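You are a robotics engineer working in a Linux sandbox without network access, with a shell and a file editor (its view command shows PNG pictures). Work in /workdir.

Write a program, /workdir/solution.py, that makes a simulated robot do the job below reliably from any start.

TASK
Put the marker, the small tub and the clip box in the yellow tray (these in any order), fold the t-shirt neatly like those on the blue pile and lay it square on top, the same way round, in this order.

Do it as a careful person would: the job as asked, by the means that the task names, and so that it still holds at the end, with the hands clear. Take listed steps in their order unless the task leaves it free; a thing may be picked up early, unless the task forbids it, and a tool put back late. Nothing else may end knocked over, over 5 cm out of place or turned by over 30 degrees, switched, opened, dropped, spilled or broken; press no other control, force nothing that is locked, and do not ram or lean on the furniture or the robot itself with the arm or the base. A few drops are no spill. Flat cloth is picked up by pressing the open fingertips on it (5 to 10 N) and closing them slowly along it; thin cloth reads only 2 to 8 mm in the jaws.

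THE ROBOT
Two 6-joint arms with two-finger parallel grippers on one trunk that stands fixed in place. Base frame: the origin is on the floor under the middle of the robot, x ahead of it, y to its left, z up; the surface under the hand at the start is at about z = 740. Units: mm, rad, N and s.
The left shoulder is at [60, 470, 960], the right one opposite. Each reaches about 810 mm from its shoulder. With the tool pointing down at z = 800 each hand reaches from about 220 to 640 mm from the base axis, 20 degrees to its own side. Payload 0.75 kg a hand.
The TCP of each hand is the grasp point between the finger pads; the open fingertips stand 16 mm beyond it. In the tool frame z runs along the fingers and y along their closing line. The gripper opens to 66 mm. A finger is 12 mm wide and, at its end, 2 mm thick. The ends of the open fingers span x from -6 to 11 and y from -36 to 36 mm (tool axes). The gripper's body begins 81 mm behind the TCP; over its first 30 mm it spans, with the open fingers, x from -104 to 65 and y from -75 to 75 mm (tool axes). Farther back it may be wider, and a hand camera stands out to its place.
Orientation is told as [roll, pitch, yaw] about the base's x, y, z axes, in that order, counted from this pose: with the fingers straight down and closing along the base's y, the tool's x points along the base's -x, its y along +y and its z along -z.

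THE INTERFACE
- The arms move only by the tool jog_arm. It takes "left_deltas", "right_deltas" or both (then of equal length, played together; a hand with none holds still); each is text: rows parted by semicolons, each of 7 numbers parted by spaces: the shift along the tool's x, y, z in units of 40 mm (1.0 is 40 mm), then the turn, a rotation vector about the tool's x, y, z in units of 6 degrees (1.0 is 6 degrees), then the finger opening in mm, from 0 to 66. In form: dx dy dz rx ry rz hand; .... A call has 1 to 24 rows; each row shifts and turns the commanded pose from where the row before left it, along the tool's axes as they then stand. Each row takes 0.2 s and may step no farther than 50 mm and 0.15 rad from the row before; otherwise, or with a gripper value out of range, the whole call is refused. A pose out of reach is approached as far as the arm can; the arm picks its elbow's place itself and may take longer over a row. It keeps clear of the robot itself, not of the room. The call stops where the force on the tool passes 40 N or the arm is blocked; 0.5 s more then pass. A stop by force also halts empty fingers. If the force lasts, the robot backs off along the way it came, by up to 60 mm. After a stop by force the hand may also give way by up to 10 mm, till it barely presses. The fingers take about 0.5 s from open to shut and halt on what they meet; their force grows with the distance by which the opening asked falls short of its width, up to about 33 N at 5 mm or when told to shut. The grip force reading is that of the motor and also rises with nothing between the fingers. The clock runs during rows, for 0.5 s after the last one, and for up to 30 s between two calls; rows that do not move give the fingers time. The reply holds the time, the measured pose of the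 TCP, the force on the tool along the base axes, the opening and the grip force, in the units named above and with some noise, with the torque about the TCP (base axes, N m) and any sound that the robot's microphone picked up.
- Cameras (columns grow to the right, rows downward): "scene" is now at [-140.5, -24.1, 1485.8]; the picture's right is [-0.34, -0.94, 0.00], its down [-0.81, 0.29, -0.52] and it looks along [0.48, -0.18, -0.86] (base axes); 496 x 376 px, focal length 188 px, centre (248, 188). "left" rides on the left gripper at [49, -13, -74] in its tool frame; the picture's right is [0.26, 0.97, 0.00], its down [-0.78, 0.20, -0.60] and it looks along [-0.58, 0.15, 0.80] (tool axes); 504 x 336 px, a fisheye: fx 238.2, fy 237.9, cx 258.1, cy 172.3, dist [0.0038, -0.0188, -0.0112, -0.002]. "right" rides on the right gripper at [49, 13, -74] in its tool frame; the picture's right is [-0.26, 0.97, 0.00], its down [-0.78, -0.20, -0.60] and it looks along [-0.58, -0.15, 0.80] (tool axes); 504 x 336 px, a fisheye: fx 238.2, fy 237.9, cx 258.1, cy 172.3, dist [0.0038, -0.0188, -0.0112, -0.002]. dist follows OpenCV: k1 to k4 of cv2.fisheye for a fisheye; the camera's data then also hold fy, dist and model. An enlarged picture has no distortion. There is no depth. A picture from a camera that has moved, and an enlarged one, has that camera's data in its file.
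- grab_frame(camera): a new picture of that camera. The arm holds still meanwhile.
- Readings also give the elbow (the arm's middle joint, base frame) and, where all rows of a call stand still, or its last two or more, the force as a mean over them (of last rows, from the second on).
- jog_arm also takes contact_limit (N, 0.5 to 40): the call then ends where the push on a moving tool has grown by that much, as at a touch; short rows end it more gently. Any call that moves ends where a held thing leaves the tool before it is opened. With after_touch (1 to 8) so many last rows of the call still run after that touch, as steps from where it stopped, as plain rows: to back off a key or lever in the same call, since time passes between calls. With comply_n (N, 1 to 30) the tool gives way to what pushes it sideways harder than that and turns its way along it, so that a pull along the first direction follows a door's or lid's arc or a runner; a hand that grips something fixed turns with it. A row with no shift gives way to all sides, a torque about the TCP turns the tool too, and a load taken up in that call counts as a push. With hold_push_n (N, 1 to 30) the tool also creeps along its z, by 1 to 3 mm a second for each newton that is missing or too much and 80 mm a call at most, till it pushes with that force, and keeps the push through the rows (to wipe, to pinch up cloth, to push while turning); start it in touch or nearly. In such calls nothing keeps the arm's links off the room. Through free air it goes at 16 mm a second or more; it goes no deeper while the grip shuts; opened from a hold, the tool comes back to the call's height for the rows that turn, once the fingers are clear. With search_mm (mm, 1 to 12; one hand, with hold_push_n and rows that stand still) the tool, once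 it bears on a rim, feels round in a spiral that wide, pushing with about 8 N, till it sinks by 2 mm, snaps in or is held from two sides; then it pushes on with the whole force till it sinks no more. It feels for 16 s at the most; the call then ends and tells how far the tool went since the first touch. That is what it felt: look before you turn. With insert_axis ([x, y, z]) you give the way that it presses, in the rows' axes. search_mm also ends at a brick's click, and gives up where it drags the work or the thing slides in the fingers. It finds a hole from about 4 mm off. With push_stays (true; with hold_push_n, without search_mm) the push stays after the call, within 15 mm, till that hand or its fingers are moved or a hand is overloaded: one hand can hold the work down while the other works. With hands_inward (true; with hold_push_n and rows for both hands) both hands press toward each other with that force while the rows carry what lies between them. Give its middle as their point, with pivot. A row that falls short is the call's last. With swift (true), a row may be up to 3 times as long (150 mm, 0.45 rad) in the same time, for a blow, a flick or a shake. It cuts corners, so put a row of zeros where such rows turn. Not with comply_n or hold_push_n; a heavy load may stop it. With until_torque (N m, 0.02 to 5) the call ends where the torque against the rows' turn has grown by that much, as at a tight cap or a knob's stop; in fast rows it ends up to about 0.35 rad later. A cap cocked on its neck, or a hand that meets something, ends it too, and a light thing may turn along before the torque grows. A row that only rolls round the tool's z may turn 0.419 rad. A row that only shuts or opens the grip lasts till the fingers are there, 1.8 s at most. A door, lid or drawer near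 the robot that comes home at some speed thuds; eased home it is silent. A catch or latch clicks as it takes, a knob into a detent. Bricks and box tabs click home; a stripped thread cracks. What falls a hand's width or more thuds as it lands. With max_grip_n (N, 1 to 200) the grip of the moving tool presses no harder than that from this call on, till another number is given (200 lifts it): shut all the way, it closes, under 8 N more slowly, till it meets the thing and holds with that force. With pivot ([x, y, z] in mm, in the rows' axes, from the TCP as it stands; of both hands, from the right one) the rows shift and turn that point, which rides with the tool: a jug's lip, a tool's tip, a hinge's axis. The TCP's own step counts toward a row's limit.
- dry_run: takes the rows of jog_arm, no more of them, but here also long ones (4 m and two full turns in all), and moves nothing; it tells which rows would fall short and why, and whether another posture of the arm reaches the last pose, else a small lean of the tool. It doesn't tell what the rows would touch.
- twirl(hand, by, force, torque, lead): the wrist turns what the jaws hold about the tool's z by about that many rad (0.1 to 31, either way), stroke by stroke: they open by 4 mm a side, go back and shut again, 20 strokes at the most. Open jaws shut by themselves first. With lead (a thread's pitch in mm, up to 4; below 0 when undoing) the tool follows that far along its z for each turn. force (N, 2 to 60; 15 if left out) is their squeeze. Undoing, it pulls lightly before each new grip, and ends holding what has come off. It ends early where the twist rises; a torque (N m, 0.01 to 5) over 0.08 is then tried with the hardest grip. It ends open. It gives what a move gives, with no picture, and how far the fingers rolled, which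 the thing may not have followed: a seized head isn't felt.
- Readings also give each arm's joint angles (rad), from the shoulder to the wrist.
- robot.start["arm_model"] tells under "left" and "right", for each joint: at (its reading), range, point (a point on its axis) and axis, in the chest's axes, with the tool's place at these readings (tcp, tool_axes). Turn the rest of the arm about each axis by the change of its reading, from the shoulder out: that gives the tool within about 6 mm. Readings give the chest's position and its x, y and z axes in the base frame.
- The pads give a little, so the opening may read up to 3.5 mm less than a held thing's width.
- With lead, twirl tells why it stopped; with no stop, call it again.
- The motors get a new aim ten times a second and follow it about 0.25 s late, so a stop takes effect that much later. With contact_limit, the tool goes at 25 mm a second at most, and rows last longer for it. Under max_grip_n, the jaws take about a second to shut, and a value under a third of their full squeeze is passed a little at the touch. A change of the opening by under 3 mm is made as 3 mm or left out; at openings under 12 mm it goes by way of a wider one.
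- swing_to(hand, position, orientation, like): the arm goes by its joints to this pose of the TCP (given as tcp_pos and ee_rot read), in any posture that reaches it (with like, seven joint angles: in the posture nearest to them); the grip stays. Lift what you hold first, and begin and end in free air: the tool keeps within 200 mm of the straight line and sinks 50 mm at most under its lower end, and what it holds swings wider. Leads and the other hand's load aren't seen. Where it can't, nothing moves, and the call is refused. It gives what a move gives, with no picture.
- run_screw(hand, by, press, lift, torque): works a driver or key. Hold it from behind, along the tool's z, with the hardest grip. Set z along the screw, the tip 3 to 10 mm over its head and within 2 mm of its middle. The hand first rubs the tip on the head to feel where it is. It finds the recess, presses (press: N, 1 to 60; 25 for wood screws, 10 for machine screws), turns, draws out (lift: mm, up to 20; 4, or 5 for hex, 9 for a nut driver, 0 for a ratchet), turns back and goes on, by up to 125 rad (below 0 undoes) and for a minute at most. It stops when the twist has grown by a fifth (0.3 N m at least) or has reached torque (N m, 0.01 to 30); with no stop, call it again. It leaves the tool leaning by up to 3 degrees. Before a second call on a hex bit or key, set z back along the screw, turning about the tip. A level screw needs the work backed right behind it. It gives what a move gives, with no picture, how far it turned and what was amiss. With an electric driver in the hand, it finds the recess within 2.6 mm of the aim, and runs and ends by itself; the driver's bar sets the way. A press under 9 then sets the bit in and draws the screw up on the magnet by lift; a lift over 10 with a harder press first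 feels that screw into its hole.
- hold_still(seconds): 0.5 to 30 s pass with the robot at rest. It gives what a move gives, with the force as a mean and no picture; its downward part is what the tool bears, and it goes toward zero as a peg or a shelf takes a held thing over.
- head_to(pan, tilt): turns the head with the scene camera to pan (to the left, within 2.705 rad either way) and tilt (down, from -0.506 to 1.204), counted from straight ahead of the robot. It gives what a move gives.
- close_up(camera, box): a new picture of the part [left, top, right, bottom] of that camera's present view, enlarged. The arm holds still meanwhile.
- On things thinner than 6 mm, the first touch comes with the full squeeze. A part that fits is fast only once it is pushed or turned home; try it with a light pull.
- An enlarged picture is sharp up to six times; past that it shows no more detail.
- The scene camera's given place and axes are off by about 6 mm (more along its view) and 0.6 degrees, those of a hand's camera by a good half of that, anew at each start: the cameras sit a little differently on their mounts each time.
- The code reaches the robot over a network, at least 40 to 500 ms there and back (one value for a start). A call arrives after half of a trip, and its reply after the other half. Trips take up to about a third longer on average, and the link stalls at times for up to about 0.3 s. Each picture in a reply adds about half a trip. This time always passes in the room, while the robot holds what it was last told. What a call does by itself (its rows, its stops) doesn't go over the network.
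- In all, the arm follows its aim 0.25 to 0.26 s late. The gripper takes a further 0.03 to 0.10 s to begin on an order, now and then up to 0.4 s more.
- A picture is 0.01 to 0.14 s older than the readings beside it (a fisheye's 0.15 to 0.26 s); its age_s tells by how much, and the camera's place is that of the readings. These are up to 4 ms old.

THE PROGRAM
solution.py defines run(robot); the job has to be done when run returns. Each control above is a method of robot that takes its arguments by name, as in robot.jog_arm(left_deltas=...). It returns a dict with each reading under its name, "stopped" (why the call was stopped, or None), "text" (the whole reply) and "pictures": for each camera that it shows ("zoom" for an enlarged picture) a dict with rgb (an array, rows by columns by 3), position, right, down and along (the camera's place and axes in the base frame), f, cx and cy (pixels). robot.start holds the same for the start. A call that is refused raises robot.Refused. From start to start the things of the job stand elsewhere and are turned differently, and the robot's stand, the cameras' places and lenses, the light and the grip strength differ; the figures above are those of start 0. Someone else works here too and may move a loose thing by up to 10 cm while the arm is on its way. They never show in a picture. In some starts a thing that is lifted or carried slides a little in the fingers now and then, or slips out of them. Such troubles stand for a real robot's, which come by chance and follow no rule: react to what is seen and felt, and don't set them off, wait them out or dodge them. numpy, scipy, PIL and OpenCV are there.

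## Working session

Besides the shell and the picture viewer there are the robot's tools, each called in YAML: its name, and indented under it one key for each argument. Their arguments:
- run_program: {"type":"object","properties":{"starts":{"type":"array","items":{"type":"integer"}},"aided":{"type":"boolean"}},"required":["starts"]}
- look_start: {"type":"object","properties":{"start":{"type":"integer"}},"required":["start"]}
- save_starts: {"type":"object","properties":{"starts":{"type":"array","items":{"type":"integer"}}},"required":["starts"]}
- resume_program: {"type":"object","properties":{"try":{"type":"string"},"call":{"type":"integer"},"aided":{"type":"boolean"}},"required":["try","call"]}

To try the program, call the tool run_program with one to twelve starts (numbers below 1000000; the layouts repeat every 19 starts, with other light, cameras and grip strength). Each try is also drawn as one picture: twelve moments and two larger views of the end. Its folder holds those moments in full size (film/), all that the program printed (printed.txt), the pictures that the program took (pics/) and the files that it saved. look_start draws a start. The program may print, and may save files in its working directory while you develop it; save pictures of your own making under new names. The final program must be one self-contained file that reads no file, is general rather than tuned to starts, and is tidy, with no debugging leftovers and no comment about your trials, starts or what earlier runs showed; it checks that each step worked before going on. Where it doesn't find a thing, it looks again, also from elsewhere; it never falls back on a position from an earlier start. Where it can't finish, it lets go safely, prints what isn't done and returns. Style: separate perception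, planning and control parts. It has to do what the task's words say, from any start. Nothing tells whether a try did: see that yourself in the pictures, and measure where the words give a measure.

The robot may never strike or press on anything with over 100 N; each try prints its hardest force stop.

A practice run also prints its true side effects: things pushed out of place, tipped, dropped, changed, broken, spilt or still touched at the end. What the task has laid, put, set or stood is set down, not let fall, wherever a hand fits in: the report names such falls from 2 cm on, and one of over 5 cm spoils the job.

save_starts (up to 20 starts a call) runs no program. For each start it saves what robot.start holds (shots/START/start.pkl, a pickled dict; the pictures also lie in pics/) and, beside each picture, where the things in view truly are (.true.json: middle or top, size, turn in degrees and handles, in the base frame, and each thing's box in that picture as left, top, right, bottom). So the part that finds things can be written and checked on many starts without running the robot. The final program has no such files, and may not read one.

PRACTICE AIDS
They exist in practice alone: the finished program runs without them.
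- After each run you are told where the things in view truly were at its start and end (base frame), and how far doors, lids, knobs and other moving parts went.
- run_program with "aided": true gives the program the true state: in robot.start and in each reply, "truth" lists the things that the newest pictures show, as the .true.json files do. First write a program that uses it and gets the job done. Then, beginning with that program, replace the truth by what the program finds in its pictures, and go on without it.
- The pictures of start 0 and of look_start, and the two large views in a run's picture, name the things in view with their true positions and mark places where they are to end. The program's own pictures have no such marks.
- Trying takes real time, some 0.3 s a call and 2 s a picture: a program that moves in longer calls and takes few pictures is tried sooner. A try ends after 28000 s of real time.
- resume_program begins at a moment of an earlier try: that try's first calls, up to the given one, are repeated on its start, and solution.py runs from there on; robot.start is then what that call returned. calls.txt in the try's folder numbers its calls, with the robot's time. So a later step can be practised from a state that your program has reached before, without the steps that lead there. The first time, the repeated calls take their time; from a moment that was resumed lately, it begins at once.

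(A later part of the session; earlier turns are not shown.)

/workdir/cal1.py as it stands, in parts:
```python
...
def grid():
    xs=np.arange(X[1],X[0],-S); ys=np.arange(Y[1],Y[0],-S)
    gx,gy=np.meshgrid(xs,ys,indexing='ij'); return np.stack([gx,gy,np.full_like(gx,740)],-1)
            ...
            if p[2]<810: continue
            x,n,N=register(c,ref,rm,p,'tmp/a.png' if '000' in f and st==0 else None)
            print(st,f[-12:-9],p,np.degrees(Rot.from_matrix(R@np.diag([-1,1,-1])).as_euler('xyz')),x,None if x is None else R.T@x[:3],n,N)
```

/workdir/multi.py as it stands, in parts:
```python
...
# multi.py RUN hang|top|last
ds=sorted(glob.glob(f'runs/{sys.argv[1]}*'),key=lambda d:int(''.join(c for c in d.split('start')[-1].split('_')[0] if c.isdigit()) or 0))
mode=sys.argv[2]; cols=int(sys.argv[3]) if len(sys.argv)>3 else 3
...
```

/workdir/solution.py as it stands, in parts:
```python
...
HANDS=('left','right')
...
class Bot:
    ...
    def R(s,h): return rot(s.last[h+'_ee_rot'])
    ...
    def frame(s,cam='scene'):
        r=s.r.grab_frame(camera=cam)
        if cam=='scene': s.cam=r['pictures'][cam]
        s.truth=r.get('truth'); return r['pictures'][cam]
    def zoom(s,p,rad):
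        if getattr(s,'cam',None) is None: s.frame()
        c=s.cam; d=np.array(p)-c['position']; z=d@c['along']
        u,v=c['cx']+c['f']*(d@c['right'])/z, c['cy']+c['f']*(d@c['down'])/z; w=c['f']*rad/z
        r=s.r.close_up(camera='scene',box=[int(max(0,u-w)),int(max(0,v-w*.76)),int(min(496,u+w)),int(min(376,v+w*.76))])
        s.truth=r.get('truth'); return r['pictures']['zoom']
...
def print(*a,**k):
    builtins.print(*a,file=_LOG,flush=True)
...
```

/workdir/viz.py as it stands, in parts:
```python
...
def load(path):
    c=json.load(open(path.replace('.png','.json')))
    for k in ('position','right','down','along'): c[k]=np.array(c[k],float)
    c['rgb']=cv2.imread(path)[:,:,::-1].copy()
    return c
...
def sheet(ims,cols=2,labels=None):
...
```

```bash
mkdir -p /workdir/p && cd /workdir/p && cat > a_base.py <<'EOF'
"""Puts three small things in a tray, folds a t-shirt and lays it on the pile.

Units are mm and degrees, in the base frame.  A hand's place is that of its fingertips.
"""
import cv2
import numpy as np
from scipy.optimize import least_squares
from scipy.spatial.transform import Rotation

LEFT, RIGHT = HANDS = ('left', 'right')
SIDE = {LEFT: 1, RIGHT: -1}
TABLE = 740.0
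TABLE_FRONT = 240.0

UPPER_ARM, FOREARM, WRIST_TO_TCP, TCP_TO_TIP = 305.9, 300.0, 200.0, 16.0
UPPER_ARM_BEND = 0.1974
SHOULDER = {hand: np.array([60.0, 470.0 * SIDE[hand], 960.0]) for hand in HANDS}
TOOL_DOWN = np.diag([-1.0, 1.0, -1.0])
OPEN = 66.0


class Failure(Exception):
    """A step did not work and cannot be put right."""


# ---------------------------------------------------------------- geometry

def vec(*values):
    return np.array(values, float)


def at(xy, height=0.0):
    """The point that lies height above the table at xy."""
    return vec(xy[0], xy[1], TABLE + height)


def norm(v):
    return np.linalg.norm(v, axis=-1)


def unit(v):
    return v / (norm(v) + 1e-9)


def heading(v):
    return np.degrees(np.arctan2(v[1], v[0]))


def toward(angle):
    return vec(np.cos(np.radians(angle)), np.sin(np.radians(angle)))


def wrap(angle, period=360.0):
    return (angle + period / 2) % period - period / 2


def spin(rotvec):
    """The matrix of a rotation vector given in degrees."""
    return Rotation.from_rotvec(np.radians(rotvec)).as_matrix()


def spin_of(matrix):
    return np.degrees(Rotation.from_matrix(matrix).as_rotvec())


def azimuth(hand, point):
    return heading(np.asarray(point)[:2] - SHOULDER[hand][:2])


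def arm_angles(hand, wrist):
    """Distance of the wrist from the shoulder, the shoulder's angle and the forearm's direction."""
    offset = wrist - SHOULDER[hand]
    radius, distance = norm(offset[..., :2]), norm(offset)
    span = np.clip(distance, 20.0, UPPER_ARM + FOREARM - 0.1)
    slope = np.arctan2(radius, offset[..., 2])
    at_shoulder = np.arccos((UPPER_ARM ** 2 + span ** 2 - FOREARM ** 2) / (2 * UPPER_ARM * span))
    at_wrist = np.arccos((FOREARM ** 2 + span ** 2 - UPPER_ARM ** 2) / (2 * FOREARM * span))
    level = np.sin(slope + at_wrist) / np.maximum(radius, 1.0)
    forearm = np.stack([offset[..., 0] * level, offset[..., 1] * level, np.cos(slope + at_wrist)], -1)
    return distance, slope - at_shoulder - UPPER_ARM_BEND, forearm


def joint_axes(hand, tcp, axes):
    """Direction and a point of each of the six joint axes, from the shoulder out."""
    wrist = tcp - WRIST_TO_TCP * axes[:, 2]
    forearm = arm_angles(hand, wrist)[2]
    across = vec(*toward(azimuth(hand, wrist) + 90), 0)
    return [(vec(0, 0, 1), SHOULDER[hand]), (across, SHOULDER[hand]), (across, wrist - FOREARM * forearm),
            (forearm, wrist), (unit(np.cross(forearm, axes[:, 2])), wrist), (axes[:, 2], wrist)]


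def arm_error(joints, error):
    """The motion (matrix, shift) from the read to the true tool, for six joint offsets and a shift."""
    matrix, shift = np.eye(3), error[6:9].copy()
    for turn, (_, point) in zip(spin([axis * offset for (axis, _), offset in zip(joints, error)]), joints):
        shift += matrix @ (point - turn @ point)
        matrix = matrix @ turn
    return matrix, shift

EOF
cat > b_see.py <<'EOF'

# ---------------------------------------------------------------- perception: cameras

class Camera:
    """A picture with the place and lens of the camera that took it."""

    def __init__(self, picture):
        self.rgb = np.ascontiguousarray(picture['rgb'])
        self.position = np.array(picture['position'], float)
        self.axes = np.array([picture[key] for key in ('right', 'down', 'along')], float).T
        self.focal = vec(picture['f'], picture.get('fy', picture['f']))
        self.centre = vec(picture['cx'], picture['cy'])
        self.fisheye = picture['dist'] if picture.get('model') == 'fisheye' else None

    def placed(self, position, axes):
        other = object.__new__(Camera)
        other.__dict__.update(self.__dict__, position=position, axes=axes)
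        return other

    def remounted(self, error):
        """The camera turned and shifted along its own axes."""
        return self.placed(self.position + self.axes @ error[3:6], self.axes @ spin(error[:3]))

    def carried(self, matrix, shift):
        return self.placed(matrix @ self.position + shift, matrix @ self.axes)

    def local(self, points):
        return (points - self.position) @ self.axes

    def project(self, points):
        local = self.local(points)
        flat, depth = local[..., :2], local[..., 2]
        if self.fisheye is None:
            scale, seen = 1 / np.maximum(depth, 1.0), depth > 1
        else:
            radius = norm(flat) + 1e-9
            angle = np.arctan2(radius, depth)
            scale, seen = angle * np.polyval([*self.fisheye[::-1], 1], angle ** 2) / radius, angle < 1.0
        return np.where(seen[..., None], self.centre + self.focal * flat * scale[..., None], -99.0)

    def hit(self, rays, z=TABLE):
        """Where rays, given in the camera's axes, meet the level z."""
        rays = rays @ self.axes.T
        return (self.position + rays * ((z - self.position[2]) / rays[..., 2:]))[..., :2]


class Map:
    """A grid over a part of the table, for views from above: rows run along -x, columns along -y."""

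    def __init__(self, x_range, y_range, step):
        self.corner, self.step = vec(x_range[1], y_range[1]), step
        self.xy = np.stack(np.meshgrid(np.arange(x_range[1], x_range[0], -step),
                                       np.arange(y_range[1], y_range[0], -step), indexing='ij'), -1)

    def sample(self, camera, image, z=TABLE):
        """The image laid onto the level z, and where it covers the grid."""
        pixel = camera.project(np.dstack([self.xy, np.full(self.xy.shape[:2], z)])).astype(np.float32) - 0.5
        covered = np.all((pixel > 1) & (pixel < vec(*image.shape[1::-1]) - 2), -1)
        return cv2.remap(image, pixel, None, cv2.INTER_LINEAR), covered

    def view(self, cameras, z=TABLE):
        out = np.zeros(self.xy.shape[:2] + (3,), np.uint8)
        for camera in cameras:
            image, covered = self.sample(camera, camera.rgb, z)
            out[covered] = image[covered]
        return out

    def place(self, cells):
        """xy of cells given as OpenCV points (column, row)."""
        return self.corner - self.step * np.asarray(cells, float)[..., ::-1]

    def cell(self, xy):
        return ((self.corner - np.asarray(xy)[..., :2]) / self.step)[..., ::-1]


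def channels(rgb):
    return np.moveaxis(rgb.astype(np.float32), -1, 0)


def is_table(rgb):
    r, g, b = channels(cv2.GaussianBlur(rgb, (0, 0), 1))
    return (g > 70) & (b < 1.02 * g) & (b > 0.5 * g) & (r < 1.3 * g) & (r > 0.75 * g)


def is_blue(rgb):
    r, g, b = channels(rgb)
    return ((b - r) > 0.2 * (b + r + 20)) & (b > 1.08 * g)


def blobs(mask, least=1):
    """The connected parts of a mask that have at least so many cells, the largest first."""
    _, labels, stats, _ = cv2.connectedComponentsWithStats(mask.astype(np.uint8))
    areas = stats[1:, cv2.CC_STAT_AREA]
    return [labels == k + 1 for k in np.argsort(-areas) if areas[k] >= least]


def outline(grid, blob):
    contours = cv2.findContours(blob.astype(np.uint8), cv2.RETR_EXTERNAL, cv2.CHAIN_APPROX_NONE)[0]
    return grid.place(max(contours, key=len)[:, 0])


# ---------------------------------------------------------------- perception: calibration

class Calibration:
    """Finds the offsets of the joints and the camera mounts from the grain of the table top,
    which the hands' cameras and the scene camera see alike."""

    PATCH = 22
    SCENE_SPREAD = [0.4] * 3 + [4.5] * 3
    ARM_SPREAD = [1, 1, 1, 3, 3, 3] + [10, 10, 3] + [0.25] * 3 + [2.5] * 3

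    def __init__(self):
        self.scene = np.zeros(6)
        self.arm = {hand: np.zeros(9) for hand in HANDS}
        self.mount = {hand: np.zeros(6) for hand in HANDS}
        self.grid = Map((TABLE_FRONT + 10, 900), (-985, 510), 1.5)

    def tool_error(self, hand, tcp, axes):
        return arm_error(joint_axes(hand, tcp, axes), self.arm[hand])

    def grain(self, camera):
        brightness = np.log(camera.rgb[..., :2].mean(-1, dtype=np.float32) + 10)
        bare = cv2.erode(is_table(camera.rgb).astype(np.float32), np.ones((7, 7)))
        both, covered = self.grid.sample(camera, np.dstack([brightness, bare]))
        weight = (covered & (both[..., 1] > 0.9)).astype(np.float32)
        if camera.fisheye is not None:
            weight *= norm(self.grid.xy - camera.position[:2]) < 2 * (camera.position[2] - TABLE)
        fine, coarse = (cv2.GaussianBlur(both[..., 0] * weight, (0, 0), sigma)
                        / (cv2.GaussianBlur(weight, (0, 0), sigma) + 1e-4) for sigma in (1.3, 6))
        return np.clip(fine - coarse, -0.03, 0.03) * weight, weight

    def match(self, camera, reference, search):
        """Rays of the camera to patches of the table, and the patches' places in the reference."""
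        grain, weight = self.grain(camera)
        half, margin = self.PATCH, self.PATCH + search
        usable = cv2.blur(weight * reference[1], (2 * half, 2 * half)) > 0.8
        rays, places = [], []
        for row in range(margin, grain.shape[0] - margin, half):
            for col in range(margin, grain.shape[1] - margin, half):
                if not usable[row, col]:
                    continue
                score = cv2.matchTemplate(reference[0][row - margin:row + margin, col - margin:col + margin],
                                          grain[row - half:row + half, col - half:col + half], cv2.TM_CCOEFF_NORMED)
                _, best, _, (u, v) = cv2.minMaxLoc(score)
                if best > 0.35 and 0 < u < 2 * search and 0 < v < 2 * search:
                    fine = [(a - c) / (2 * (a - 2 * b + c) - 1e-9) for a, b, c in (score[v, u - 1:u + 2], score[v - 1:v + 2, u])]
                    rays.append(camera.local(at(self.grid.xy[row, col])))
                    places.append(self.grid.place(vec(col + u, row + v) - search + fine))
        return np.array(rays), np.array(places)

    def register(self, camera, reference):
        """Matches from coarse to fine; None if too few patches agree."""
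        error = np.zeros(6)
        for search, tolerances in ((30, (10, 3, 1.5)), (8, (1.5,)), (4, (1.5,))):
            rays, places = self.match(camera.remounted(error), reference, search)
            if len(rays) < 10:
                return None
            for tolerance in tolerances:
                error = least_squares(lambda e: np.r_[(camera.remounted(e).hit(rays) - places).ravel(), e[:3] / 5, e[3:] / 15],
                                      error, loss='cauchy', f_scale=tolerance).x
        agree = norm(camera.remounted(error).hit(rays) - places) < 2.5
        return (rays[agree], places[agree]) if agree.sum() >= max(20, 0.7 * len(agree)) else None

    def solve(self, scene_views, shots):
        """shots: (hand, read TCP, read tool axes, camera).  Tells whether there was enough to go by."""
        reference = np.zeros((2,) + self.grid.xy.shape[:2], np.float32)
        for view in scene_views:
            seen = np.array(self.grain(view))
            reference = np.where(seen[1] > 0, seen, reference)
        scene, pairs = scene_views[0], []
        for hand, tcp, axes, camera in shots:
            found = self.register(camera, reference)
            if found:
                scene_rays = scene.local(np.c_[found[1], np.full(len(found[1]), TABLE)])
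                pairs.append((hand, joint_axes(hand, tcp, axes), camera, found[0], scene_rays))
        if any(sum(pair[0] == hand for pair in pairs) < 3 for hand in HANDS):
            return False
        spread = vec(*self.SCENE_SPREAD, *self.ARM_SPREAD, *self.ARM_SPREAD)
        usual = {hand: vec(450, 300 * SIDE[hand], 800) for hand in HANDS}

        def misfit(values):
            self.scene = values[:6]
            self.arm = {LEFT: values[6:15], RIGHT: values[21:30]}
            self.mount = {LEFT: values[15:21], RIGHT: values[30:36]}
            true_scene, out = scene.remounted(self.scene), [values / spread]
            for hand, joints, camera, rays, scene_rays in pairs:
                true = camera.remounted(self.mount[hand]).carried(*arm_error(joints, self.arm[hand]))
                out.append((true.hit(rays) - true_scene.hit(scene_rays)).ravel() / 2.5)
            for hand, tcp in usual.items():
                matrix, shift = self.tool_error(hand, tcp, TOOL_DOWN)
                out.append((matrix @ tcp + shift - tcp) * vec(0.3, 0.3, 1.5))
            return np.concatenate(out)

        misfit(least_squares(misfit, np.zeros(len(spread)), loss='soft_l1', x_scale=spread, ftol=1e-4).x)
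        return True

EOF
cat > c_plan.py <<'EOF'

# ---------------------------------------------------------------- planning: tool poses

WRIST_REACH = 588.0
LEANS = np.arange(-40.0, 130.0, 0.25)


def tool_pose(hand, tip, yaw, lean=0.0):
    """Tool axes for the fingertips at tip, and by how much the pose is beyond the arm.

    The tool leans as near to the wanted lean as the arm allows.  Near the table it leans only
    about its closing line, so that both fingertips stay level."""
    height = tip[2] - TABLE
    way = yaw + np.clip((height - 70) / 130, 0, 1) * wrap(azimuth(hand, tip) - yaw)
    angles = np.radians(LEANS)
    fingers = np.c_[np.outer(np.sin(angles), toward(way)), -np.cos(angles)]
    distance, shoulder, forearm = arm_angles(hand, tip - (WRIST_TO_TCP + TCP_TO_TIP) * fingers)
    bend = np.arccos(np.clip(np.sum(forearm * fingers, -1), -1, 1))
    steepest = 42 + 0.5 * max(height - 20, 0)
    beyond = (np.maximum(distance - WRIST_REACH, 0) + 200 * np.maximum(shoulder - 1.17, 0)
              + 100 * np.maximum(bend - 2.0, 0) + 10 * np.maximum(LEANS - steepest, 0))
    best = np.argmin(beyond + 20 * np.maximum(0.6 - bend, 0) + 0.1 * abs(LEANS - lean))
    return spin(LEANS[best] * vec(*toward(way - 90), 0)) @ spin(vec(0, 0, yaw)) @ TOOL_DOWN, beyond[best]


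def reaches(hand, tip, yaw):
    return tool_pose(hand, tip, yaw)[1] < 8

EOF
cat > d_ctl.py <<'EOF'

# ---------------------------------------------------------------- control

class Arm:
    """What one hand aims at, and the command that was last sent for it."""

    def __init__(self, hand):
        self.hand = hand
        self.tip, self.axes, self.yaw, self.lean = None, None, 0.0, 0.0
        self.opening = OPEN
        self.sent = None
        self.trim = (np.zeros(3), np.eye(3))


class Body:
    """Moves the hands to true places and takes pictures with true cameras."""

    ROW_TIME = 0.2
    HEAD = (-0.15, 0.85)

    def __init__(self, robot):
        self.robot, self.state = robot, robot.start
        self.calibration = Calibration()
        self.arms = {hand: Arm(hand) for hand in HANDS}
        self.scene = None
        for hand in HANDS:
            self.adopt(hand)

    # readings

    def reading(self, hand):
        axes = Rotation.from_euler('xyz', self.state[hand + '_ee_rot']).as_matrix() @ TOOL_DOWN
        return vec(*self.state[hand + '_tcp_pos']), axes

    def pose(self, hand):
        """The true fingertips and tool axes."""
        tcp, axes = self.reading(hand)
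        matrix, shift = self.calibration.tool_error(hand, tcp, axes)
        return matrix @ (tcp + TCP_TO_TIP * axes[:, 2]) + shift, matrix @ axes

    def tip(self, hand):
        return self.pose(hand)[0]

    def width(self, hand):
        return self.state[hand + '_gripper_width']

    # pictures

    def look(self, centre, radius):
        """An enlarged scene picture of the table round centre."""
        if self.scene is None:
            self.state = self.robot.head_to(pan=self.HEAD[0], tilt=self.HEAD[1])
            self.scene = Camera(self.robot.grab_frame(camera='scene')['pictures']['scene'])
        point = centre if len(centre) == 3 else at(centre)
        size = vec(*self.scene.rgb.shape[1::-1])
        half = np.minimum(self.scene.focal[0] * radius / self.scene.local(point)[2] * size / size[0], size / 2)
        middle = np.clip(self.scene.project(point), half, size - half)
        self.state = self.robot.close_up(camera='scene', box=[int(v) for v in (*(middle - half), *(middle + half))])
        return Camera(self.state['pictures']['zoom']).remounted(self.calibration.scene)

    def look_from(self, hand):
        self.state = self.robot.grab_frame(camera=hand)
        camera = Camera(self.state['pictures'][hand]).remounted(self.calibration.mount[hand])
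        return camera.carried(*self.calibration.tool_error(hand, *self.reading(hand)))

    # motion

    def command(self, hand, tip, axes):
        """The pose to send, so that the soft arm comes to rest with its fingertips at tip."""
        tcp = tip - TCP_TO_TIP * axes[:, 2]
        matrix, shift = self.calibration.tool_error(hand, tcp, axes)
        sag = 0.02 * max(norm(tcp[:2] - SHOULDER[hand][:2]) - 280, 0)
        trim = self.arms[hand].trim
        return matrix.T @ (tcp - shift) + vec(0, 0, sag) + trim[0], trim[1] @ matrix.T @ axes

    def adopt(self, hand, turned=True):
        """Takes the place where the hand has got to as its aim and its command."""
        arm = self.arms[hand]
        tcp, axes = self.reading(hand)
        arm.tip, true_axes = self.pose(hand)
        arm.sent = (tcp, axes if turned else arm.sent[1])
        arm.trim = (np.zeros(3), np.eye(3) if turned else arm.trim[1])
        if turned:
            arm.axes, arm.yaw = true_axes, wrap(heading(true_axes[:, 1]) - 90)

    def send(self, rows, **options):
        """rows: for each hand a list of (tcp, axes, opening).  Tells whether all of them ran."""
        for first in range(0, len(next(iter(rows.values()))), 24):
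            texts, turning = {}, {}
            for hand, track in rows.items():
                arm, lines = self.arms[hand], []
                turning[hand] = norm(spin_of(arm.sent[1].T @ track[first:first + 24][-1][1])) > 2
                for tcp, axes, opening in track[first:first + 24]:
                    step = arm.sent[1].T @ (tcp - arm.sent[0]) / 40, spin_of(arm.sent[1].T @ axes) / 6
                    lines.append(' '.join(f'{v:.5f}' for v in (*step[0], *step[1], opening)))
                    arm.sent, arm.opening = (tcp, axes), opening
                texts[hand + '_deltas'] = ';'.join(lines)
            self.state = self.robot.jog_arm(**texts, **options)
            if self.state['stopped']:
                for hand in rows:
                    self.adopt(hand, turning[hand] or 'measured' in self.state['stopped'])
                return False
        return True

    def move(self, paths, speed=240.0, opening=None, **options):
        """paths: for each hand equally many way points (tip, yaw, lean); yaw and lean may be left out."""
        swift = speed > 245 and not options
        longest, widest = (145.0, 25.0) if swift else (48.0, 8.3)
        rows = {hand: [] for hand in paths}
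        for points in zip(*paths.values()):
            legs = {hand: self.leg(hand, *point) for hand, point in zip(paths, points)}
            count = int(np.ceil(max(leg[0] for leg in legs.values()) / (speed * self.ROW_TIME) + 1e-6))
            while True:
                tracks = {hand: [leg[1](k / count) for k in range(1, count + 1)] for hand, leg in legs.items()}
                excess = 0.0
                for hand, track in tracks.items():
                    poses = [rows[hand][-1] if rows[hand] else self.arms[hand].sent] + track
                    for a, b in zip(poses, poses[1:]):
                        excess = max(excess, norm(b[0] - a[0]) / longest, norm(spin_of(a[1].T @ b[1])) / widest)
                if excess <= 1:
                    break
                if count > 200:
                    raise Failure('no smooth path for the hands')
                count = int(np.ceil(count * excess))
            for hand, track in tracks.items():
                rows[hand] += [(*pose, self.arms[hand].opening if opening is None else opening) for pose in track]
        return self.send(rows, **(dict(swift=True) if swift else options))

    def leg(self, hand, tip, yaw=None, lean=None):
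        """Makes the way point the hand's aim; gives the way's length and the command along it."""
        arm = self.arms[hand]
        start = vec(*arm.tip, arm.yaw, arm.lean)
        end = vec(*tip, arm.yaw if yaw is None else yaw, arm.lean if lean is None else lean)
        leftover = spin_of(arm.axes @ tool_pose(hand, arm.tip, arm.yaw, arm.lean)[0].T)

        def along(part):
            now = start + (end - start) * part
            return self.command(hand, now[:3], spin(leftover * (1 - part)) @ tool_pose(hand, now[:3], *now[3:])[0])

        arm.tip, arm.yaw, arm.lean = end[:3], end[3], end[4]
        arm.axes = tool_pose(hand, arm.tip, arm.yaw, arm.lean)[0]
        return norm(end[:3] - start[:3]), along

    def shift(self, hands, by, **options):
        return self.move({hand: [(self.arms[hand].tip + by,)] for hand in hands}, **options)

    def settle(self, hands, within=3.0, tries=2):
        """Trims the commands until the hands stand where they aim."""
        for _ in range(tries):
            off = []
            for hand in hands:
                arm = self.arms[hand]
                tip, axes = self.pose(hand)
                turn = spin_of(arm.axes @ axes.T)
                if norm(arm.tip - tip) > within or norm(turn) > 0.5 * within:
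                    arm.trim = (arm.trim[0] + arm.tip - tip, spin(turn) @ arm.trim[1])
                    off.append(hand)
            if not off:
                return
            self.shift(off, np.zeros(3))

    def swing(self, hand, tip, yaw):
        arm = self.arms[hand]
        arm.tip, arm.yaw, arm.lean, arm.trim = tip, yaw, 0.0, (np.zeros(3), np.eye(3))
        arm.axes = tool_pose(hand, tip, yaw)[0]
        arm.sent = self.command(hand, tip, arm.axes)
        orientation = Rotation.from_matrix(arm.sent[1] @ TOOL_DOWN).as_euler('xyz')
        self.state = self.robot.swing_to(hand=hand, position=arm.sent[0].tolist(), orientation=orientation.tolist())

    def fingers(self, hands, openings, **options):
        """Rows that stand still, one for each opening."""
        done = self.send({hand: [(*self.arms[hand].sent, float(w)) for w in openings] for hand in hands}, **options)
        if done and 'hold_push_n' in options:
            for hand in hands:
                self.adopt(hand, turned=False)
        return done

    # hands out of the way, calibration

    def park(self, hands=HANDS):
        self.move({hand: [(vec(340, 480 * SIDE[hand], 980), 0, 0)] for hand in hands}, speed=600)

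    def calibrate(self):
        stands = [(350, 400, 985, 0, 0), (550, 300, 985, 50, 0), (550, 300, 985, -70, 0), (570, 170, 985, -35, 25),
                  (330, 150, 985, -30, 0), (450, 300, 940, 0, -20), (650, 400, 965, 0, 20)]
        for hand in HANDS:
            self.swing(hand, vec(130, 720 * SIDE[hand], 1070), 50 * SIDE[hand])
        views = [self.look((560, y), 380) for y in (300, -100, -480, -780)]
        shots = []
        for x, y, z, yaw, lean in stands:
            self.move({hand: [(vec(x, y * SIDE[hand], z), yaw * SIDE[hand], lean)] for hand in HANDS}, speed=400)
            self.fingers(HANDS, [OPEN] * 2)
            for hand in HANDS:
                camera = self.look_from(hand)
                shots.append((hand, *self.reading(hand), camera))
        solved = self.calibration.solve(views, shots)
        self.park()
        return solved

EOF
cat > x_dbg.py <<'EOF'

import time, pickle, os
exec(open('/dev/null').read())
IDS={0: [354.1, 222.8, 1072.1, 329.2, -130.4, 1048.8], 1: [305.0, 737.0, 983.3, 329.9, -128.7, 998.6], 2: [450.2, 300.6, 998.9, 283.9, -59.3, 1045.0], 3: [367.2, 200.7, 1031.5, 277.9, -83.5, 1074.4], 4: [417.5, 282.0, 1011.6, 330.4, -127.6, 1036.7], 5: [369.7, 194.3, 1008.8, 335.3, -113.4, 996.2], 6: [356.6, 218.8, 1002.2, 281.6, -70.2, 1080.9], 7: [385.3, 249.2, 1050.6, 282.7, -64.9, 1040.4], 8: [260.1, 128.5, 1080.5, 341.7, -92.0, 995.2], 9: [378.4, 177.3, 1003.9, 341.7, -93.5, 1040.7], 10: [356.9, 217.4, 1002.0, 279.7, -76.4, 1082.1], 11: [301.1, 187.9, 1089.4, 337.8, -105.3, 1031.4], 12: [359.2, 214.0, 1019.8, 341.0, -95.0, 1002.4], 13: [307.2, 177.3, 1090.3, 282.4, -65.7, 1086.2], 14: [358.5, 216.1, 993.2, 344.2, -82.5, 996.6], 15: [362.2, 208.7, 1004.9, 335.0, -114.7, 1001.7], 16: [406.9, 212.5, 993.4, 343.2, -87.0, 1009.6],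 17: [354.7, 221.9, 1019.4, 278.6, -80.2, 1084.8], 18: [300.9, 744.0, 1068.7, 333.3, -119.1, 985.3]}
import builtins
_LOG=open('log.txt','w'); _T0=time.time(); _N=[0]
np.set_printoptions(precision=1,suppress=True,linewidth=200)
def log(*a): builtins.print(*a,file=_LOG,flush=True)
def start_id(robot):
    v=np.array(robot.start['left_tcp_pos']+robot.start['right_tcp_pos'])
    return min(IDS,key=lambda i:np.linalg.norm(v-IDS[i]))
_send=Body.send
def _logged(s,rows,**o):
    ok=_send(s,rows,**o); r=s.state
    ex=[k for k in r if 'reach' in k or 'sound' in k or 'short' in k]
    log(f"  t={r['t']:.1f} r={time.time()-_T0:.0f} n={len(next(iter(rows.values())))}",{k:v for k,v in o.items()},*[f"{h[0].upper()}{s.tip(h).round()} e{(s.tip(h)-s.arms[h].tip).round()} a{spin_of(s.pose(h)[1]@s.arms[h].axes.T).round()} F{np.round(r[h+'_force'])} w{s.width(h)}" for h in rows],r['stopped'] or '',*[(k,r[k]) for k in ex])
    return ok
Body.send=_logged
def truth(b,name,key='centre'):
    for t in b.state.get('truth') or []:
        if t['name']==name and key in t: return t
def save(name,obj):
    _N[0]+=1; fn=f'm{_N[0]:02d}_{name}'
    if isinstance(obj,np.ndarray): cv2.imwrite(fn+'.png',obj[:,:,::-1])
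    else: pickle.dump(obj,open(fn+'.pkl','wb'))
def note(b,name):
    t=truth(b,'work t-shirt'); log('##',name,'t',b.state['t'],t and {k:v for k,v in t.items() if k not in('name','box')}); return t
def snap(b,name,p,r):
    c=b.look(vec(*p),r); save(name,c.rgb); return note(b,name)
WIDE=Map((170,940),(-640,440),1.5)
def survey(b,name):
    cams=[b.look((540,y),400) for y in (-300,100)]
    img=WIDE.view(cams,TABLE+4); save('top_'+name,img); note(b,name); return img
def stage1(b):
    def see(name):
        b.look((480,200),450); return truth(b,name)
    T=see('yellow tray'); tr=vec(*T['centre'][:2]); ty=T['yaw']+90
    Q=spin(vec(0,0,ty))[:2,:2]
    for name,slot,z,op in (('small tub',(25,60),16,66),('clip box',(25,-45),6,66),('marker',(-38,0),4,45)):
        t=see(name)
        for k in range(3):
            p=vec(*t['centre'][:2])
            yaw=azimuth(LEFT,p) if name=='small tub' else wrap(t['yaw']+45,180)-45
            if k==0: b.move({LEFT:[(at(p,160),yaw)]},speed=500,opening=op)
            b.move({LEFT:[(at(p,65),yaw)]},opening=op); b.settle([LEFT])
            b.look_from(LEFT); t=truth(b,name) or t
            if norm(vec(*t['centre'][:2])-p)<4: break
            log('MOVED',name,p,t)
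        b.move({LEFT:[(at(p,z),yaw)]},speed=100)
        b.fingers([LEFT],[0],max_grip_n=15)
        g=tr+Q@vec(*slot); y2=yaw if name=='small tub' else ty-90
        b.move({LEFT:[(at(p,120),),(at(g,120),y2),(at(g,z+22),y2)]}); b.settle([LEFT])
        b.move({LEFT:[(at(g,z-8),y2)]},speed=25,contact_limit=4)
        b.fingers([LEFT],[min(66,b.width(LEFT)+14)]*2)
        b.move({LEFT:[(at(g,130),),(vec(300,520,950),-20)]})
    p=tr+Q@vec(0,108)
    b.move({LEFT:[(at(p,90),ty),(at(p,50),ty)]},opening=30); b.settle([LEFT]); b.move({LEFT:[(at(p,10),ty)]})
    b.fingers([LEFT],[0],max_grip_n=200)
    b.move({LEFT:[(at((400,545),12),ty)]},speed=120); b.fingers([LEFT],[30,30])
    b.move({LEFT:[(at((400,545),220),ty)]},opening=40)
    return p,ty
EOF
sed -i '/dev\/null/d' x_dbg.py
cat > x1.py <<'EOF'
def pinch(b,spots,op=56,push=10,mode=0,hover=16):
    """spots: hand -> (xy,yaw)"""
    H=list(spots)
    b.move({h:[(at(p,130),y,0)] for h,(p,y) in spots.items()},speed=500,opening=op)
    b.move({h:[(at(p,hover),y)] for h,(p,y) in spots.items()}); b.settle(H)
    b.fingers(H,[op]*6,hold_push_n=push)
    if mode==0: b.fingers(H,[op*.75,op*.5,13,0],hold_push_n=push)
    elif mode==1: b.fingers(H,[0],hold_push_n=push,max_grip_n=30)
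    else: b.fingers(H,[0,0],hold_push_n=push)
    if any(b.state[h+'_finger_force']<20 for h in H): b.fingers(H,[0,0])
    log('PINCH',[(b.width(h),b.state[h+'_finger_force']) for h in H])
def letgo(b,H=HANDS,op=40):
    b.fingers(H,[op]*2)
    b.move({h:[(b.arms[h].tip-b.arms[h].axes[:,2]*40+vec(0,0,15),),(b.arms[h].tip-b.arms[h].axes[:,2]*60+vec(0,0,110),)] for h in H},speed=300)
def two(pts,y0,sp,yl=0,yr=0):
    return {LEFT:[(vec(x,y0+sp/2,TABLE+z),yl) for x,z in pts],RIGHT:[(vec(x,y0-sp/2,TABLE+z),yr) for x,z in pts]}
def run(robot):
    v=[0,2,3,4,6,7].index(start_id(robot))
    b=Body(robot); log('cal',b.calibrate(),time.time()-_T0); c=b.calibration; log(c.scene,c.arm,c.mount)
    save('cal',(c.scene,c.arm,c.mount))
    if v==0:
        for y in (300,150):
            b.move({LEFT:[(vec(400,y,1050),-170)]},speed=500); b.fingers([LEFT],[66]*2); cam=b.look_from(LEFT); save('plate',cam.__dict__)
        b.park()
    stage1(b); b.park(); survey(b,'start')
    pinch(b,{LEFT:((418,-8),-50),RIGHT:((322,-412),0)},mode=v%3,hover=30)
    sp=[530,560,500,545,545,545][v]; y0=-110
    p=two([(520,700)],y0,sp); p[LEFT].insert(0,(vec(430,40,950),-50)); p[RIGHT].insert(0,(vec(350,-420,950),0))
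    b.move(p,speed=400); b.settle(HANDS,within=8,tries=1); snap(b,'hang',(520,y0,1100),520)
    if v<3: b.move(two([(660,640),(700,500),(280,60),(260,20)],y0,sp))
    elif v==3: b.move(two([(660,640),(700,500),(150,160),(260,120),(330,20)],y0,sp))
    elif v==4:
        b.move(two([(350,700)],y0,sp)); b.move(two([(700,560),(690,500),(280,80),(260,20)],y0,sp),speed=650)
    else:
        b.move(two([(205,700),(205,420),(640,60),(660,20)],y0,sp))
    letgo(b); b.park(); survey(b,'B1')
EOF
cat > ../mk.sh <<'EOF'
#!/bin/bash
cd /workdir/p; cat "$@" > ../solution.py; python3 -c "import ast;ast.parse(open('../solution.py').read())"
EOF
cd .. && ./mk.sh a_base.py b_see.py c_plan.py d_ctl.py x_dbg.py x1.py
cat > ms.py <<'EOF'
import sys,glob,cv2,re,numpy as np
from viz import sheet
# ms.py RUN pattern[,pattern] cols [out] [starts]
ds=sorted(glob.glob(f'runs/{sys.argv[1]}*'),key=lambda d:int(re.findall(r'start(\d+)',d)[0]))
if len(sys.argv)>5: ds=[d for d in ds if re.findall(r'start(\d+)',d)[0] in sys.argv[5].split(',')]
cols=int(sys.argv[3]); ims=[];lab=[]
for d in ds:
    fs=sorted(f for p in sys.argv[2].split(',') for f in glob.glob(f'{d}/**/m??_*{p}*.png',recursive=True))
    for f in fs:
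        im=cv2.imread(f)
        if 'top_' in f and im.shape[:2]==(514,720):
            o=im.copy()
            for x in range(200,940,100): r=int((940-x)/1.5); cv2.line(o,(0,r),(720,r),(0,0,255),1); cv2.putText(im,str(x),(0,r-2),0,.5,(0,0,255),1)
            for y in range(-600,440,100): r=int((440-y)/1.5); cv2.line(o,(r,0),(r,514),(0,0,255),1); cv2.putText(im,str(y),(r+2,14),0,.5,(0,0,255),1)
            im=cv2.addWeighted(o,.2,im,.8,0)
        s=1500/cols/im.shape[1]; ims.append(cv2.resize(im,None,fx=s,fy=s,interpolation=cv2.INTER_AREA if s<1 else cv2.INTER_CUBIC)); lab.append(re.findall(r'start(\d+)',d)[0]+' '+f.split('/')[-1][1:-4])
cv2.imwrite(sys.argv[4] if len(sys.argv)>4 else 'tmp/a.png',sheet(ims,cols,lab))
EOF
```

```text
(no output)
```

run_program:
  starts: [0,2,3,4,6,7]
  aided: true

```text
start 0: the program crashed; ended at 13 s after 11 calls; force stops 0; side effects: none; picture: runs/009_start0/film.png
truly, at the start (base frame, mm): marker middle [644.0, 165.0, 750.0], turned -50.0 degrees; yellow tray top [347.0, 167.0, 744.0], turned -89.0 degrees; small tub middle [491.0, 227.0, 763.0], turned -79.0 degrees; clip box middle [515.0, 84.0, 754.0], turned -105.0 degrees; work t-shirt middle [543.0, -171.0, 757.0], its own corners (two of the hem, then the upper outer ends) [[769.0, -450.0, 742.0], [291.0, -436.0, 742.0], [457.0, 14.0, 743.0], [637.0, -1.0, 741.0]], the middle of its top edge [566.0, -48.0, 776.0], 49% lying open; yellow tray middle [347.0, 167.0, 755.0], turned -89.0 degrees
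truly, at the end (base frame, mm): marker middle [644.0, 165.0, 750.0], turned -50.0 degrees; yellow tray top [347.0, 167.0, 744.0], turned -89.0 degrees; small tub middle [491.0, 227.0, 763.0], turned -79.0 degrees; clip box middle [515.0, 84.0, 754.0], turned -105.0 degrees; work t-shirt middle [543.0, -171.0, 757.0], its own corners (two of the hem, then the upper outer ends) [[769.0, -450.0, 742.0], [291.0, -436.0, 742.0], [457.0, 14.0, 743.0], [637.0, -1.0, 741.0]], the middle of its top edge [566.0, -48.0, 776.0], 49% lying open; yellow tray middle [347.0, 167.0, 755.0], turned -89.0 degrees; folded blue t-shirt middle [508.0, -749.0, 769.0], turned -95.0 degrees; folded blue t-shirt middle [525.0, -752.0, 749.0], turned -97.0 degrees
Traceback (most recent call last):
  File "solution.py", line 601, in run
    b=Body(robot); log('cal',b.calibrate(),time.time()-_T0); c=b.calibration; log(c.scene,c.arm,c.mount)
                             ~~~~~~~~~~~^^
  File "solution.py", line 517, in calibrate
    camera = self.look_from(hand)
  File "solution.py", line 387, in look_from
    return camera.carried(*self.calibration.tool_error(hand, *self.reading(hand)))
                                                              ~~~~~~~~~~~~^^^^^^
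  File "solution.py", line 355, in reading
    axes = Rotation.from_euler('xyz', self.state[hand + '_ee_rot']).as_matrix() @ TOOL_DOWN
                                      ~~~~~~~~~~^^^^^^^^^^^^^^^^^^
KeyError: 'left_ee_rot'

start 2: the program crashed; ended at 12 s after 11 calls; force stops 0; side effects: none; picture: runs/009_start2/film.png
truly, at the start (base frame, mm): marker middle [660.0, 170.0, 750.0], turned -77.0 degrees; yellow tray top [356.0, 161.0, 744.0], turned -94.0 degrees; small tub middle [513.0, 242.0, 763.0], turned -73.0 degrees; clip box middle [518.0, 136.0, 754.0], turned -93.0 degrees; work t-shirt middle [543.0, -171.0, 757.0], its own corners (two of the hem, then the upper outer ends) [[769.0, -450.0, 742.0], [291.0, -436.0, 742.0], [457.0, 14.0, 743.0], [637.0, -1.0, 741.0]], the middle of its top edge [566.0, -48.0, 776.0], 49% lying open; yellow tray middle [356.0, 161.0, 755.0], turned -94.0 degrees
truly, at the end (base frame, mm): marker middle [660.0, 170.0, 750.0], turned -77.0 degrees; yellow tray top [356.0, 161.0, 744.0], turned -94.0 degrees; small tub middle [513.0, 242.0, 763.0], turned -73.0 degrees; clip box middle [518.0, 136.0, 754.0], turned -93.0 degrees; work t-shirt middle [543.0, -171.0, 757.0], its own corners (two of the hem, then the upper outer ends) [[769.0, -450.0, 742.0], [291.0, -436.0, 742.0], [457.0, 14.0, 743.0], [637.0, -1.0, 741.0]], the middle of its top edge [566.0, -48.0, 776.0], 49% lying open; yellow tray middle [356.0, 161.0, 755.0], turned -94.0 degrees
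Traceback (most recent call last):
  File "solution.py", line 601, in run
    b=Body(robot); log('cal',b.calibrate(),time.time()-_T0); c=b.calibration; log(c.scene,c.arm,c.mount)
                             ~~~~~~~~~~~^^
  File "solution.py", line 517, in calibrate
    camera = self.look_from(hand)
  File "solution.py", line 387, in look_from
    return camera.carried(*self.calibration.tool_error(hand, *self.reading(hand)))
                                                              ~~~~~~~~~~~~^^^^^^
  File "solution.py", line 355, in reading
    axes = Rotation.from_euler('xyz', self.state[hand + '_ee_rot']).as_matrix() @ TOOL_DOWN
                                      ~~~~~~~~~~^^^^^^^^^^^^^^^^^^
KeyError: 'left_ee_rot'

start 3: the program crashed; ended at 11 s after 11 calls; force stops 0; side effects: none; picture: runs/009_start3/film.png
truly, at the start (base frame, mm): marker middle [569.0, 117.0, 750.0], turned -92.0 degrees; yellow tray top [346.0, 233.0, 744.0], turned -90.0 degrees; small tub middle [494.0, 239.0, 763.0], turned -80.0 degrees; clip box middle [497.0, 126.0, 754.0], turned -131.0 degrees; work t-shirt middle [543.0, -171.0, 757.0], its own corners (two of the hem, then the upper outer ends) [[769.0, -450.0, 742.0], [291.0, -436.0, 742.0], [457.0, 14.0, 743.0], [637.0, -1.0, 741.0]], the middle of its top edge [566.0, -48.0, 776.0], 49% lying open; yellow tray middle [346.0, 233.0, 755.0], turned -90.0 degrees
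truly, at the end (base frame, mm): marker middle [569.0, 117.0, 750.0], turned -92.0 degrees; yellow tray top [346.0, 233.0, 744.0], turned -90.0 degrees; small tub middle [494.0, 239.0, 763.0], turned -80.0 degrees; clip box middle [497.0, 126.0, 754.0], turned -131.0 degrees; work t-shirt middle [543.0, -171.0, 757.0], its own corners (two of the hem, then the upper outer ends) [[769.0, -450.0, 742.0], [291.0, -436.0, 742.0], [457.0, 14.0, 743.0], [637.0, -1.0, 741.0]], the middle of its top edge [566.0, -48.0, 776.0], 49% lying open; yellow tray middle [346.0, 233.0, 755.0], turned -90.0 degrees
Traceback (most recent call last):
  File "solution.py", line 601, in run
    b=Body(robot); log('cal',b.calibrate(),time.time()-_T0); c=b.calibration; log(c.scene,c.arm,c.mount)
                             ~~~~~~~~~~~^^
  File "solution.py", line 517, in calibrate
    camera = self.look_from(hand)
  File "solution.py", line 387, in look_from
    return camera.carried(*self.calibration.tool_error(hand, *self.reading(hand)))
                                                              ~~~~~~~~~~~~^^^^^^
  File "solution.py", line 355, in reading
    axes = Rotation.from_euler('xyz', self.state[hand + '_ee_rot']).as_matrix() @ TOOL_DOWN
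                                      ~~~~~~~~~~^^^^^^^^^^^^^^^^^^
KeyError: 'left_ee_rot'

start 4: the program crashed; ended at 13 s after 11 calls; force stops 0; side effects: none; picture: runs/009_start4/film.png
truly, at the start (base frame, mm): marker middle [609.0, 145.0, 750.0], turned -73.0 degrees; yellow tray top [362.0, 210.0, 744.0], turned -90.0 degrees; small tub middle [504.0, 238.0, 763.0], turned -73.0 degrees; clip box middle [497.0, 127.0, 754.0], turned -101.0 degrees; work t-shirt middle [543.0, -171.0, 757.0], its own corners (two of the hem, then the upper outer ends) [[769.0, -449.0, 742.0], [292.0, -436.0, 742.0], [457.0, 14.0, 743.0], [637.0, 0.0, 741.0]], the middle of its top edge [566.0, -48.0, 776.0], 49% lying open; yellow tray middle [362.0, 210.0, 755.0], turned -90.0 degrees
truly, at the end (base frame, mm): marker middle [609.0, 145.0, 750.0], turned -73.0 degrees; yellow tray top [362.0, 210.0, 744.0], turned -90.0 degrees; small tub middle [504.0, 238.0, 763.0], turned -73.0 degrees; clip box middle [497.0, 127.0, 754.0], turned -101.0 degrees; work t-shirt middle [543.0, -171.0, 757.0], its own corners (two of the hem, then the upper outer ends) [[769.0, -449.0, 742.0], [292.0, -436.0, 742.0], [457.0, 14.0, 743.0], [637.0, 0.0, 741.0]], the middle of its top edge [566.0, -48.0, 776.0], 49% lying open; yellow tray middle [362.0, 210.0, 755.0], turned -90.0 degrees
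Traceback (most recent call last):
  File "solution.py", line 601, in run
    b=Body(robot); log('cal',b.calibrate(),time.time()-_T0); c=b.calibration; log(c.scene,c.arm,c.mount)
                             ~~~~~~~~~~~^^
  File "solution.py", line 517, in calibrate
    camera = self.look_from(hand)
  File "solution.py", line 387, in look_from
    return camera.carried(*self.calibration.tool_error(hand, *self.reading(hand)))
                                                              ~~~~~~~~~~~~^^^^^^
  File "solution.py", line 355, in reading
    axes = Rotation.from_euler('xyz', self.state[hand + '_ee_rot']).as_matrix() @ TOOL_DOWN
                                      ~~~~~~~~~~^^^^^^^^^^^^^^^^^^
KeyError: 'left_ee_rot'

start 6: the program crashed; ended at 11 s after 11 calls; force stops 0; side effects: none; picture: runs/009_start6/film.png
truly, at the start (base frame, mm): marker middle [624.0, 192.0, 750.0], turned -71.0 degrees; yellow tray top [365.0, 190.0, 744.0], turned -90.0 degrees; small tub middle [505.0, 253.0, 763.0], turned -78.0 degrees; clip box middle [510.0, 139.0, 754.0], turned -102.0 degrees; work t-shirt middle [543.0, -171.0, 757.0], its own corners (two of the hem, then the upper outer ends) [[769.0, -450.0, 742.0], [291.0, -436.0, 742.0], [457.0, 14.0, 743.0], [637.0, -1.0, 741.0]], the middle of its top edge [566.0, -48.0, 776.0], 49% lying open; yellow tray middle [365.0, 190.0, 755.0], turned -90.0 degrees
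truly, at the end (base frame, mm): marker middle [624.0, 192.0, 750.0], turned -71.0 degrees; yellow tray top [365.0, 190.0, 744.0], turned -90.0 degrees; small tub middle [505.0, 253.0, 763.0], turned -78.0 degrees; clip box middle [510.0, 139.0, 754.0], turned -102.0 degrees; work t-shirt middle [543.0, -171.0, 757.0], its own corners (two of the hem, then the upper outer ends) [[769.0, -450.0, 742.0], [291.0, -436.0, 742.0], [457.0, 14.0, 743.0], [637.0, -1.0, 741.0]], the middle of its top edge [566.0, -48.0, 776.0], 49% lying open; yellow tray middle [365.0, 190.0, 755.0], turned -90.0 degrees
Traceback (most recent call last):
  File "solution.py", line 601, in run
    b=Body(robot); log('cal',b.calibrate(),time.time()-_T0); c=b.calibration; log(c.scene,c.arm,c.mount)
                             ~~~~~~~~~~~^^
  File "solution.py", line 517, in calibrate
    camera = self.look_from(hand)
  File "solution.py", line 387, in look_from
    return camera.carried(*self.calibration.tool_error(hand, *self.reading(hand)))
                                                              ~~~~~~~~~~~~^^^^^^
  File "solution.py", line 355, in reading
    axes = Rotation.from_euler('xyz', self.state[hand + '_ee_rot']).as_matrix() @ TOOL_DOWN
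                                      ~~~~~~~~~~^^^^^^^^^^^^^^^^^^
KeyError: 'left_ee_rot'

start 7: the program crashed; ended at 12 s after 11 calls; force stops 0; side effects: none; picture: runs/009_start7/film.png
truly, at the start (base frame, mm): marker middle [575.0, 169.0, 750.0], turned -88.0 degrees; yellow tray top [344.0, 221.0, 744.0], turned -91.0 degrees; small tub middle [502.0, 232.0, 763.0], turned -48.0 degrees; clip box middle [497.0, 105.0, 754.0], turned -74.0 degrees; work t-shirt middle [543.0, -171.0, 757.0], its own corners (two of the hem, then the upper outer ends) [[769.0, -450.0, 742.0], [291.0, -436.0, 742.0], [457.0, 14.0, 743.0], [637.0, -1.0, 741.0]], the middle of its top edge [566.0, -48.0, 776.0], 49% lying open; yellow tray middle [344.0, 221.0, 755.0], turned -91.0 degrees
truly, at the end (base frame, mm): marker middle [575.0, 169.0, 750.0], turned -88.0 degrees; yellow tray top [344.0, 221.0, 744.0], turned -91.0 degrees; small tub middle [502.0, 232.0, 763.0], turned -48.0 degrees; clip box middle [497.0, 105.0, 754.0], turned -74.0 degrees; work t-shirt middle [543.0, -171.0, 757.0], its own corners (two of the hem, then the upper outer ends) [[769.0, -450.0, 742.0], [291.0, -436.0, 742.0], [457.0, 14.0, 743.0], [637.0, -1.0, 741.0]], the middle of its top edge [566.0, -48.0, 776.0], 49% lying open; yellow tray middle [344.0, 221.0, 755.0], turned -91.0 degrees
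Traceback (most recent call last):
  File "solution.py", line 601, in run
    b=Body(robot); log('cal',b.calibrate(),time.time()-_T0); c=b.calibration; log(c.scene,c.arm,c.mount)
                             ~~~~~~~~~~~^^
  File "solution.py", line 517, in calibrate
    camera = self.look_from(hand)
  File "solution.py", line 387, in look_from
    return camera.carried(*self.calibration.tool_error(hand, *self.reading(hand)))
                                                              ~~~~~~~~~~~~^^^^^^
  File "solution.py", line 355, in reading
    axes = Rotation.from_euler('xyz', self.state[hand + '_ee_rot']).as_matrix() @ TOOL_DOWN
                                      ~~~~~~~~~~^^^^^^^^^^^^^^^^^^
KeyError: 'left_ee_rot'
```

```bash
cd /workdir && python3 - <<'EOF'
s=open('p/d_ctl.py').read()
s=s.replace("""        self.state = self.robot.close_up(camera='scene', box=[int(v) for v in (*(middle - half), *(middle + half))])
        return Camera(self.state['pictures']['zoom']).remounted(self.calibration.scene)""","""        reply = self.robot.close_up(camera='scene', box=[int(v) for v in (*(middle - half), *(middle + half))])
        return Camera(reply['pictures']['zoom']).remounted(self.calibration.scene)""")
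s=s.replace("""        self.state = self.robot.grab_frame(camera=hand)
        camera = Camera(self.state['pictures'][hand]).remounted(self.calibration.mount[hand])""","""        camera = Camera(self.robot.grab_frame(camera=hand)['pictures'][hand]).remounted(self.calibration.mount[hand])""")
open('p/d_ctl.py','w').write(s)
s=open('p/x_dbg.py').read()
s=s.replace("for t in b.state.get('truth') or []:","for t in b.robot.truth or []:")
s=s.replace("def truth(b,","""class Spy:
    def __init__(s,r): s.r=r; s.truth=r.start.get('truth'); s.n=0
    def __getattr__(s,k):
        f=getattr(s.r,k)
        if k in('start','Refused'): return f
        def g(**kw):
            s.n+=1; o=f(**kw)
            if k in('grab_frame','close_up'): s.truth=o.get('truth')
            return o
        return g
_init=Body.__init__
Body.__init__=lambda s,r:_init(s,Spy(r))
def truth(b,""")
s=s.replace("""log(f"  t={r['t']:.1f}""","""log(f"  #{s.robot.n} t={r['t']:.1f}""").replace("log('##',name,","log('##',name,'call',b.robot.n,")
open('p/x_dbg.py','w').write(s)
EOF
cat > mock.py <<'EOF'
import sys,os,pickle,json,runpy,numpy as np,glob,cv2
from scipy.spatial.transform import Rotation as Rot
from viz import load
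R0=np.diag([-1.,1,-1])
class Refused(Exception): pass
class Mock:
    Refused=Refused
    def __init__(s,st):
        s.start=pickle.load(open(f'/workdir/shots/{st}/start.pkl','rb')); s.truth=json.load(open(f'/workdir/shots/{st}/pics/000_scene.true.json'))['things']; s.start['truth']=s.truth
        s.p={h:np.array(s.start[h+'_tcp_pos']) for h in('left','right')}; s.R={h:Rot.from_euler('xyz',s.start[h+'_ee_rot']).as_matrix()@R0 for h in s.p}; s.w={h:66 for h in s.p}; s.t=0
        s.z=[load(f) for f in sorted(glob.glob('/workdir/runs/008_start0/pics/*zoom.png'))]; s.k=0
    def rep(s):
        r=dict(s.start,stopped=None,t=s.t,pictures={})
        for h in s.p: r.update({h+'_tcp_pos':list(s.p[h]),h+'_ee_rot':list(Rot.from_matrix(s.R[h]@R0).as_euler('xyz')),h+'_gripper_width':max(s.w[h],4),h+'_finger_force':33 if s.w[h]<4 else 0})
        return r
    def jog_arm(s,swift=False,**k):
        for h in s.p:
            if h+'_deltas' not in k: continue
            rows=np.array([[float(x) for x in r.split()] for r in k[h+'_deltas'].split(';')]); assert len(rows)<=24
            for r in rows:
                m=3 if swift else 1
                assert np.linalg.norm(r[:3])*40<=50*m and np.linalg.norm(r[3:6])*np.radians(6)<=.15*m and 0<=r[6]<=66,r
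                s.p[h]=s.p[h]+s.R[h]@r[:3]*40; s.R[h]=s.R[h]@Rot.from_rotvec(r[3:6]*np.radians(6)).as_matrix(); s.w[h]=r[6]
                d=np.linalg.norm(s.p[h]-200*s.R[h][:,2]-[60,470 if h=='left' else -470,960])
                if d>600: print('REACH',h,s.p[h].round(),round(d))
        s.t+=.2*len(rows)+.7; return s.rep()
    def swing_to(s,hand,position,orientation): s.p[hand]=np.array(position); s.R[hand]=Rot.from_euler('xyz',orientation).as_matrix()@R0; return s.rep()
    def head_to(s,**k): return s.rep()
    def hold_still(s,**k): return s.rep()
    def grab_frame(s,camera): return dict(pictures={camera:load('/workdir/runs/003_start0/pics/010_scene.png') if camera=='scene' else s.start['pictures'][camera]},truth=s.truth)
    def close_up(s,camera,box): s.k+=1; return dict(pictures={'zoom':s.z[(s.k-1)%4]},truth=s.truth)
os.makedirs('tmp/mock',exist_ok=True); os.chdir('tmp/mock')
for st in sys.argv[1:]:
    g=runpy.run_path('/workdir/solution.py'); g['Calibration'].solve=lambda *a:True
    m=Mock(int(st)); g['run'](m); print(st,'ok',round(m.t))
EOF
./mk.sh a_base.py b_see.py c_plan.py d_ctl.py x_dbg.py x1.py; python3 mock.py 0 4 6 7 && tail -12 tmp/mock/log.txt | cut -c1-200
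```

```text
Traceback (most recent call last):
  File "/workdir/mock.py", line 35, in <module>
    m=Mock(int(st)); g['run'](m); print(st,'ok',round(m.t))
                     ~~~~~~~~^^^
  File "/workdir/solution.py", line 623, in run
    if v<3: b.move(two([(660,640),(700,500),(280,60),(260,20)],y0,sp))
            ~~~~~~^^^^^^^^^^^^^^^^^^^^^^^^^^^^^^^^^^^^^^^^^^^^^^^^^^^^
  File "/workdir/solution.py", line 445, in move
    raise Failure('no smooth path for the hands')
<run_path>.Failure: no smooth path for the hands
```

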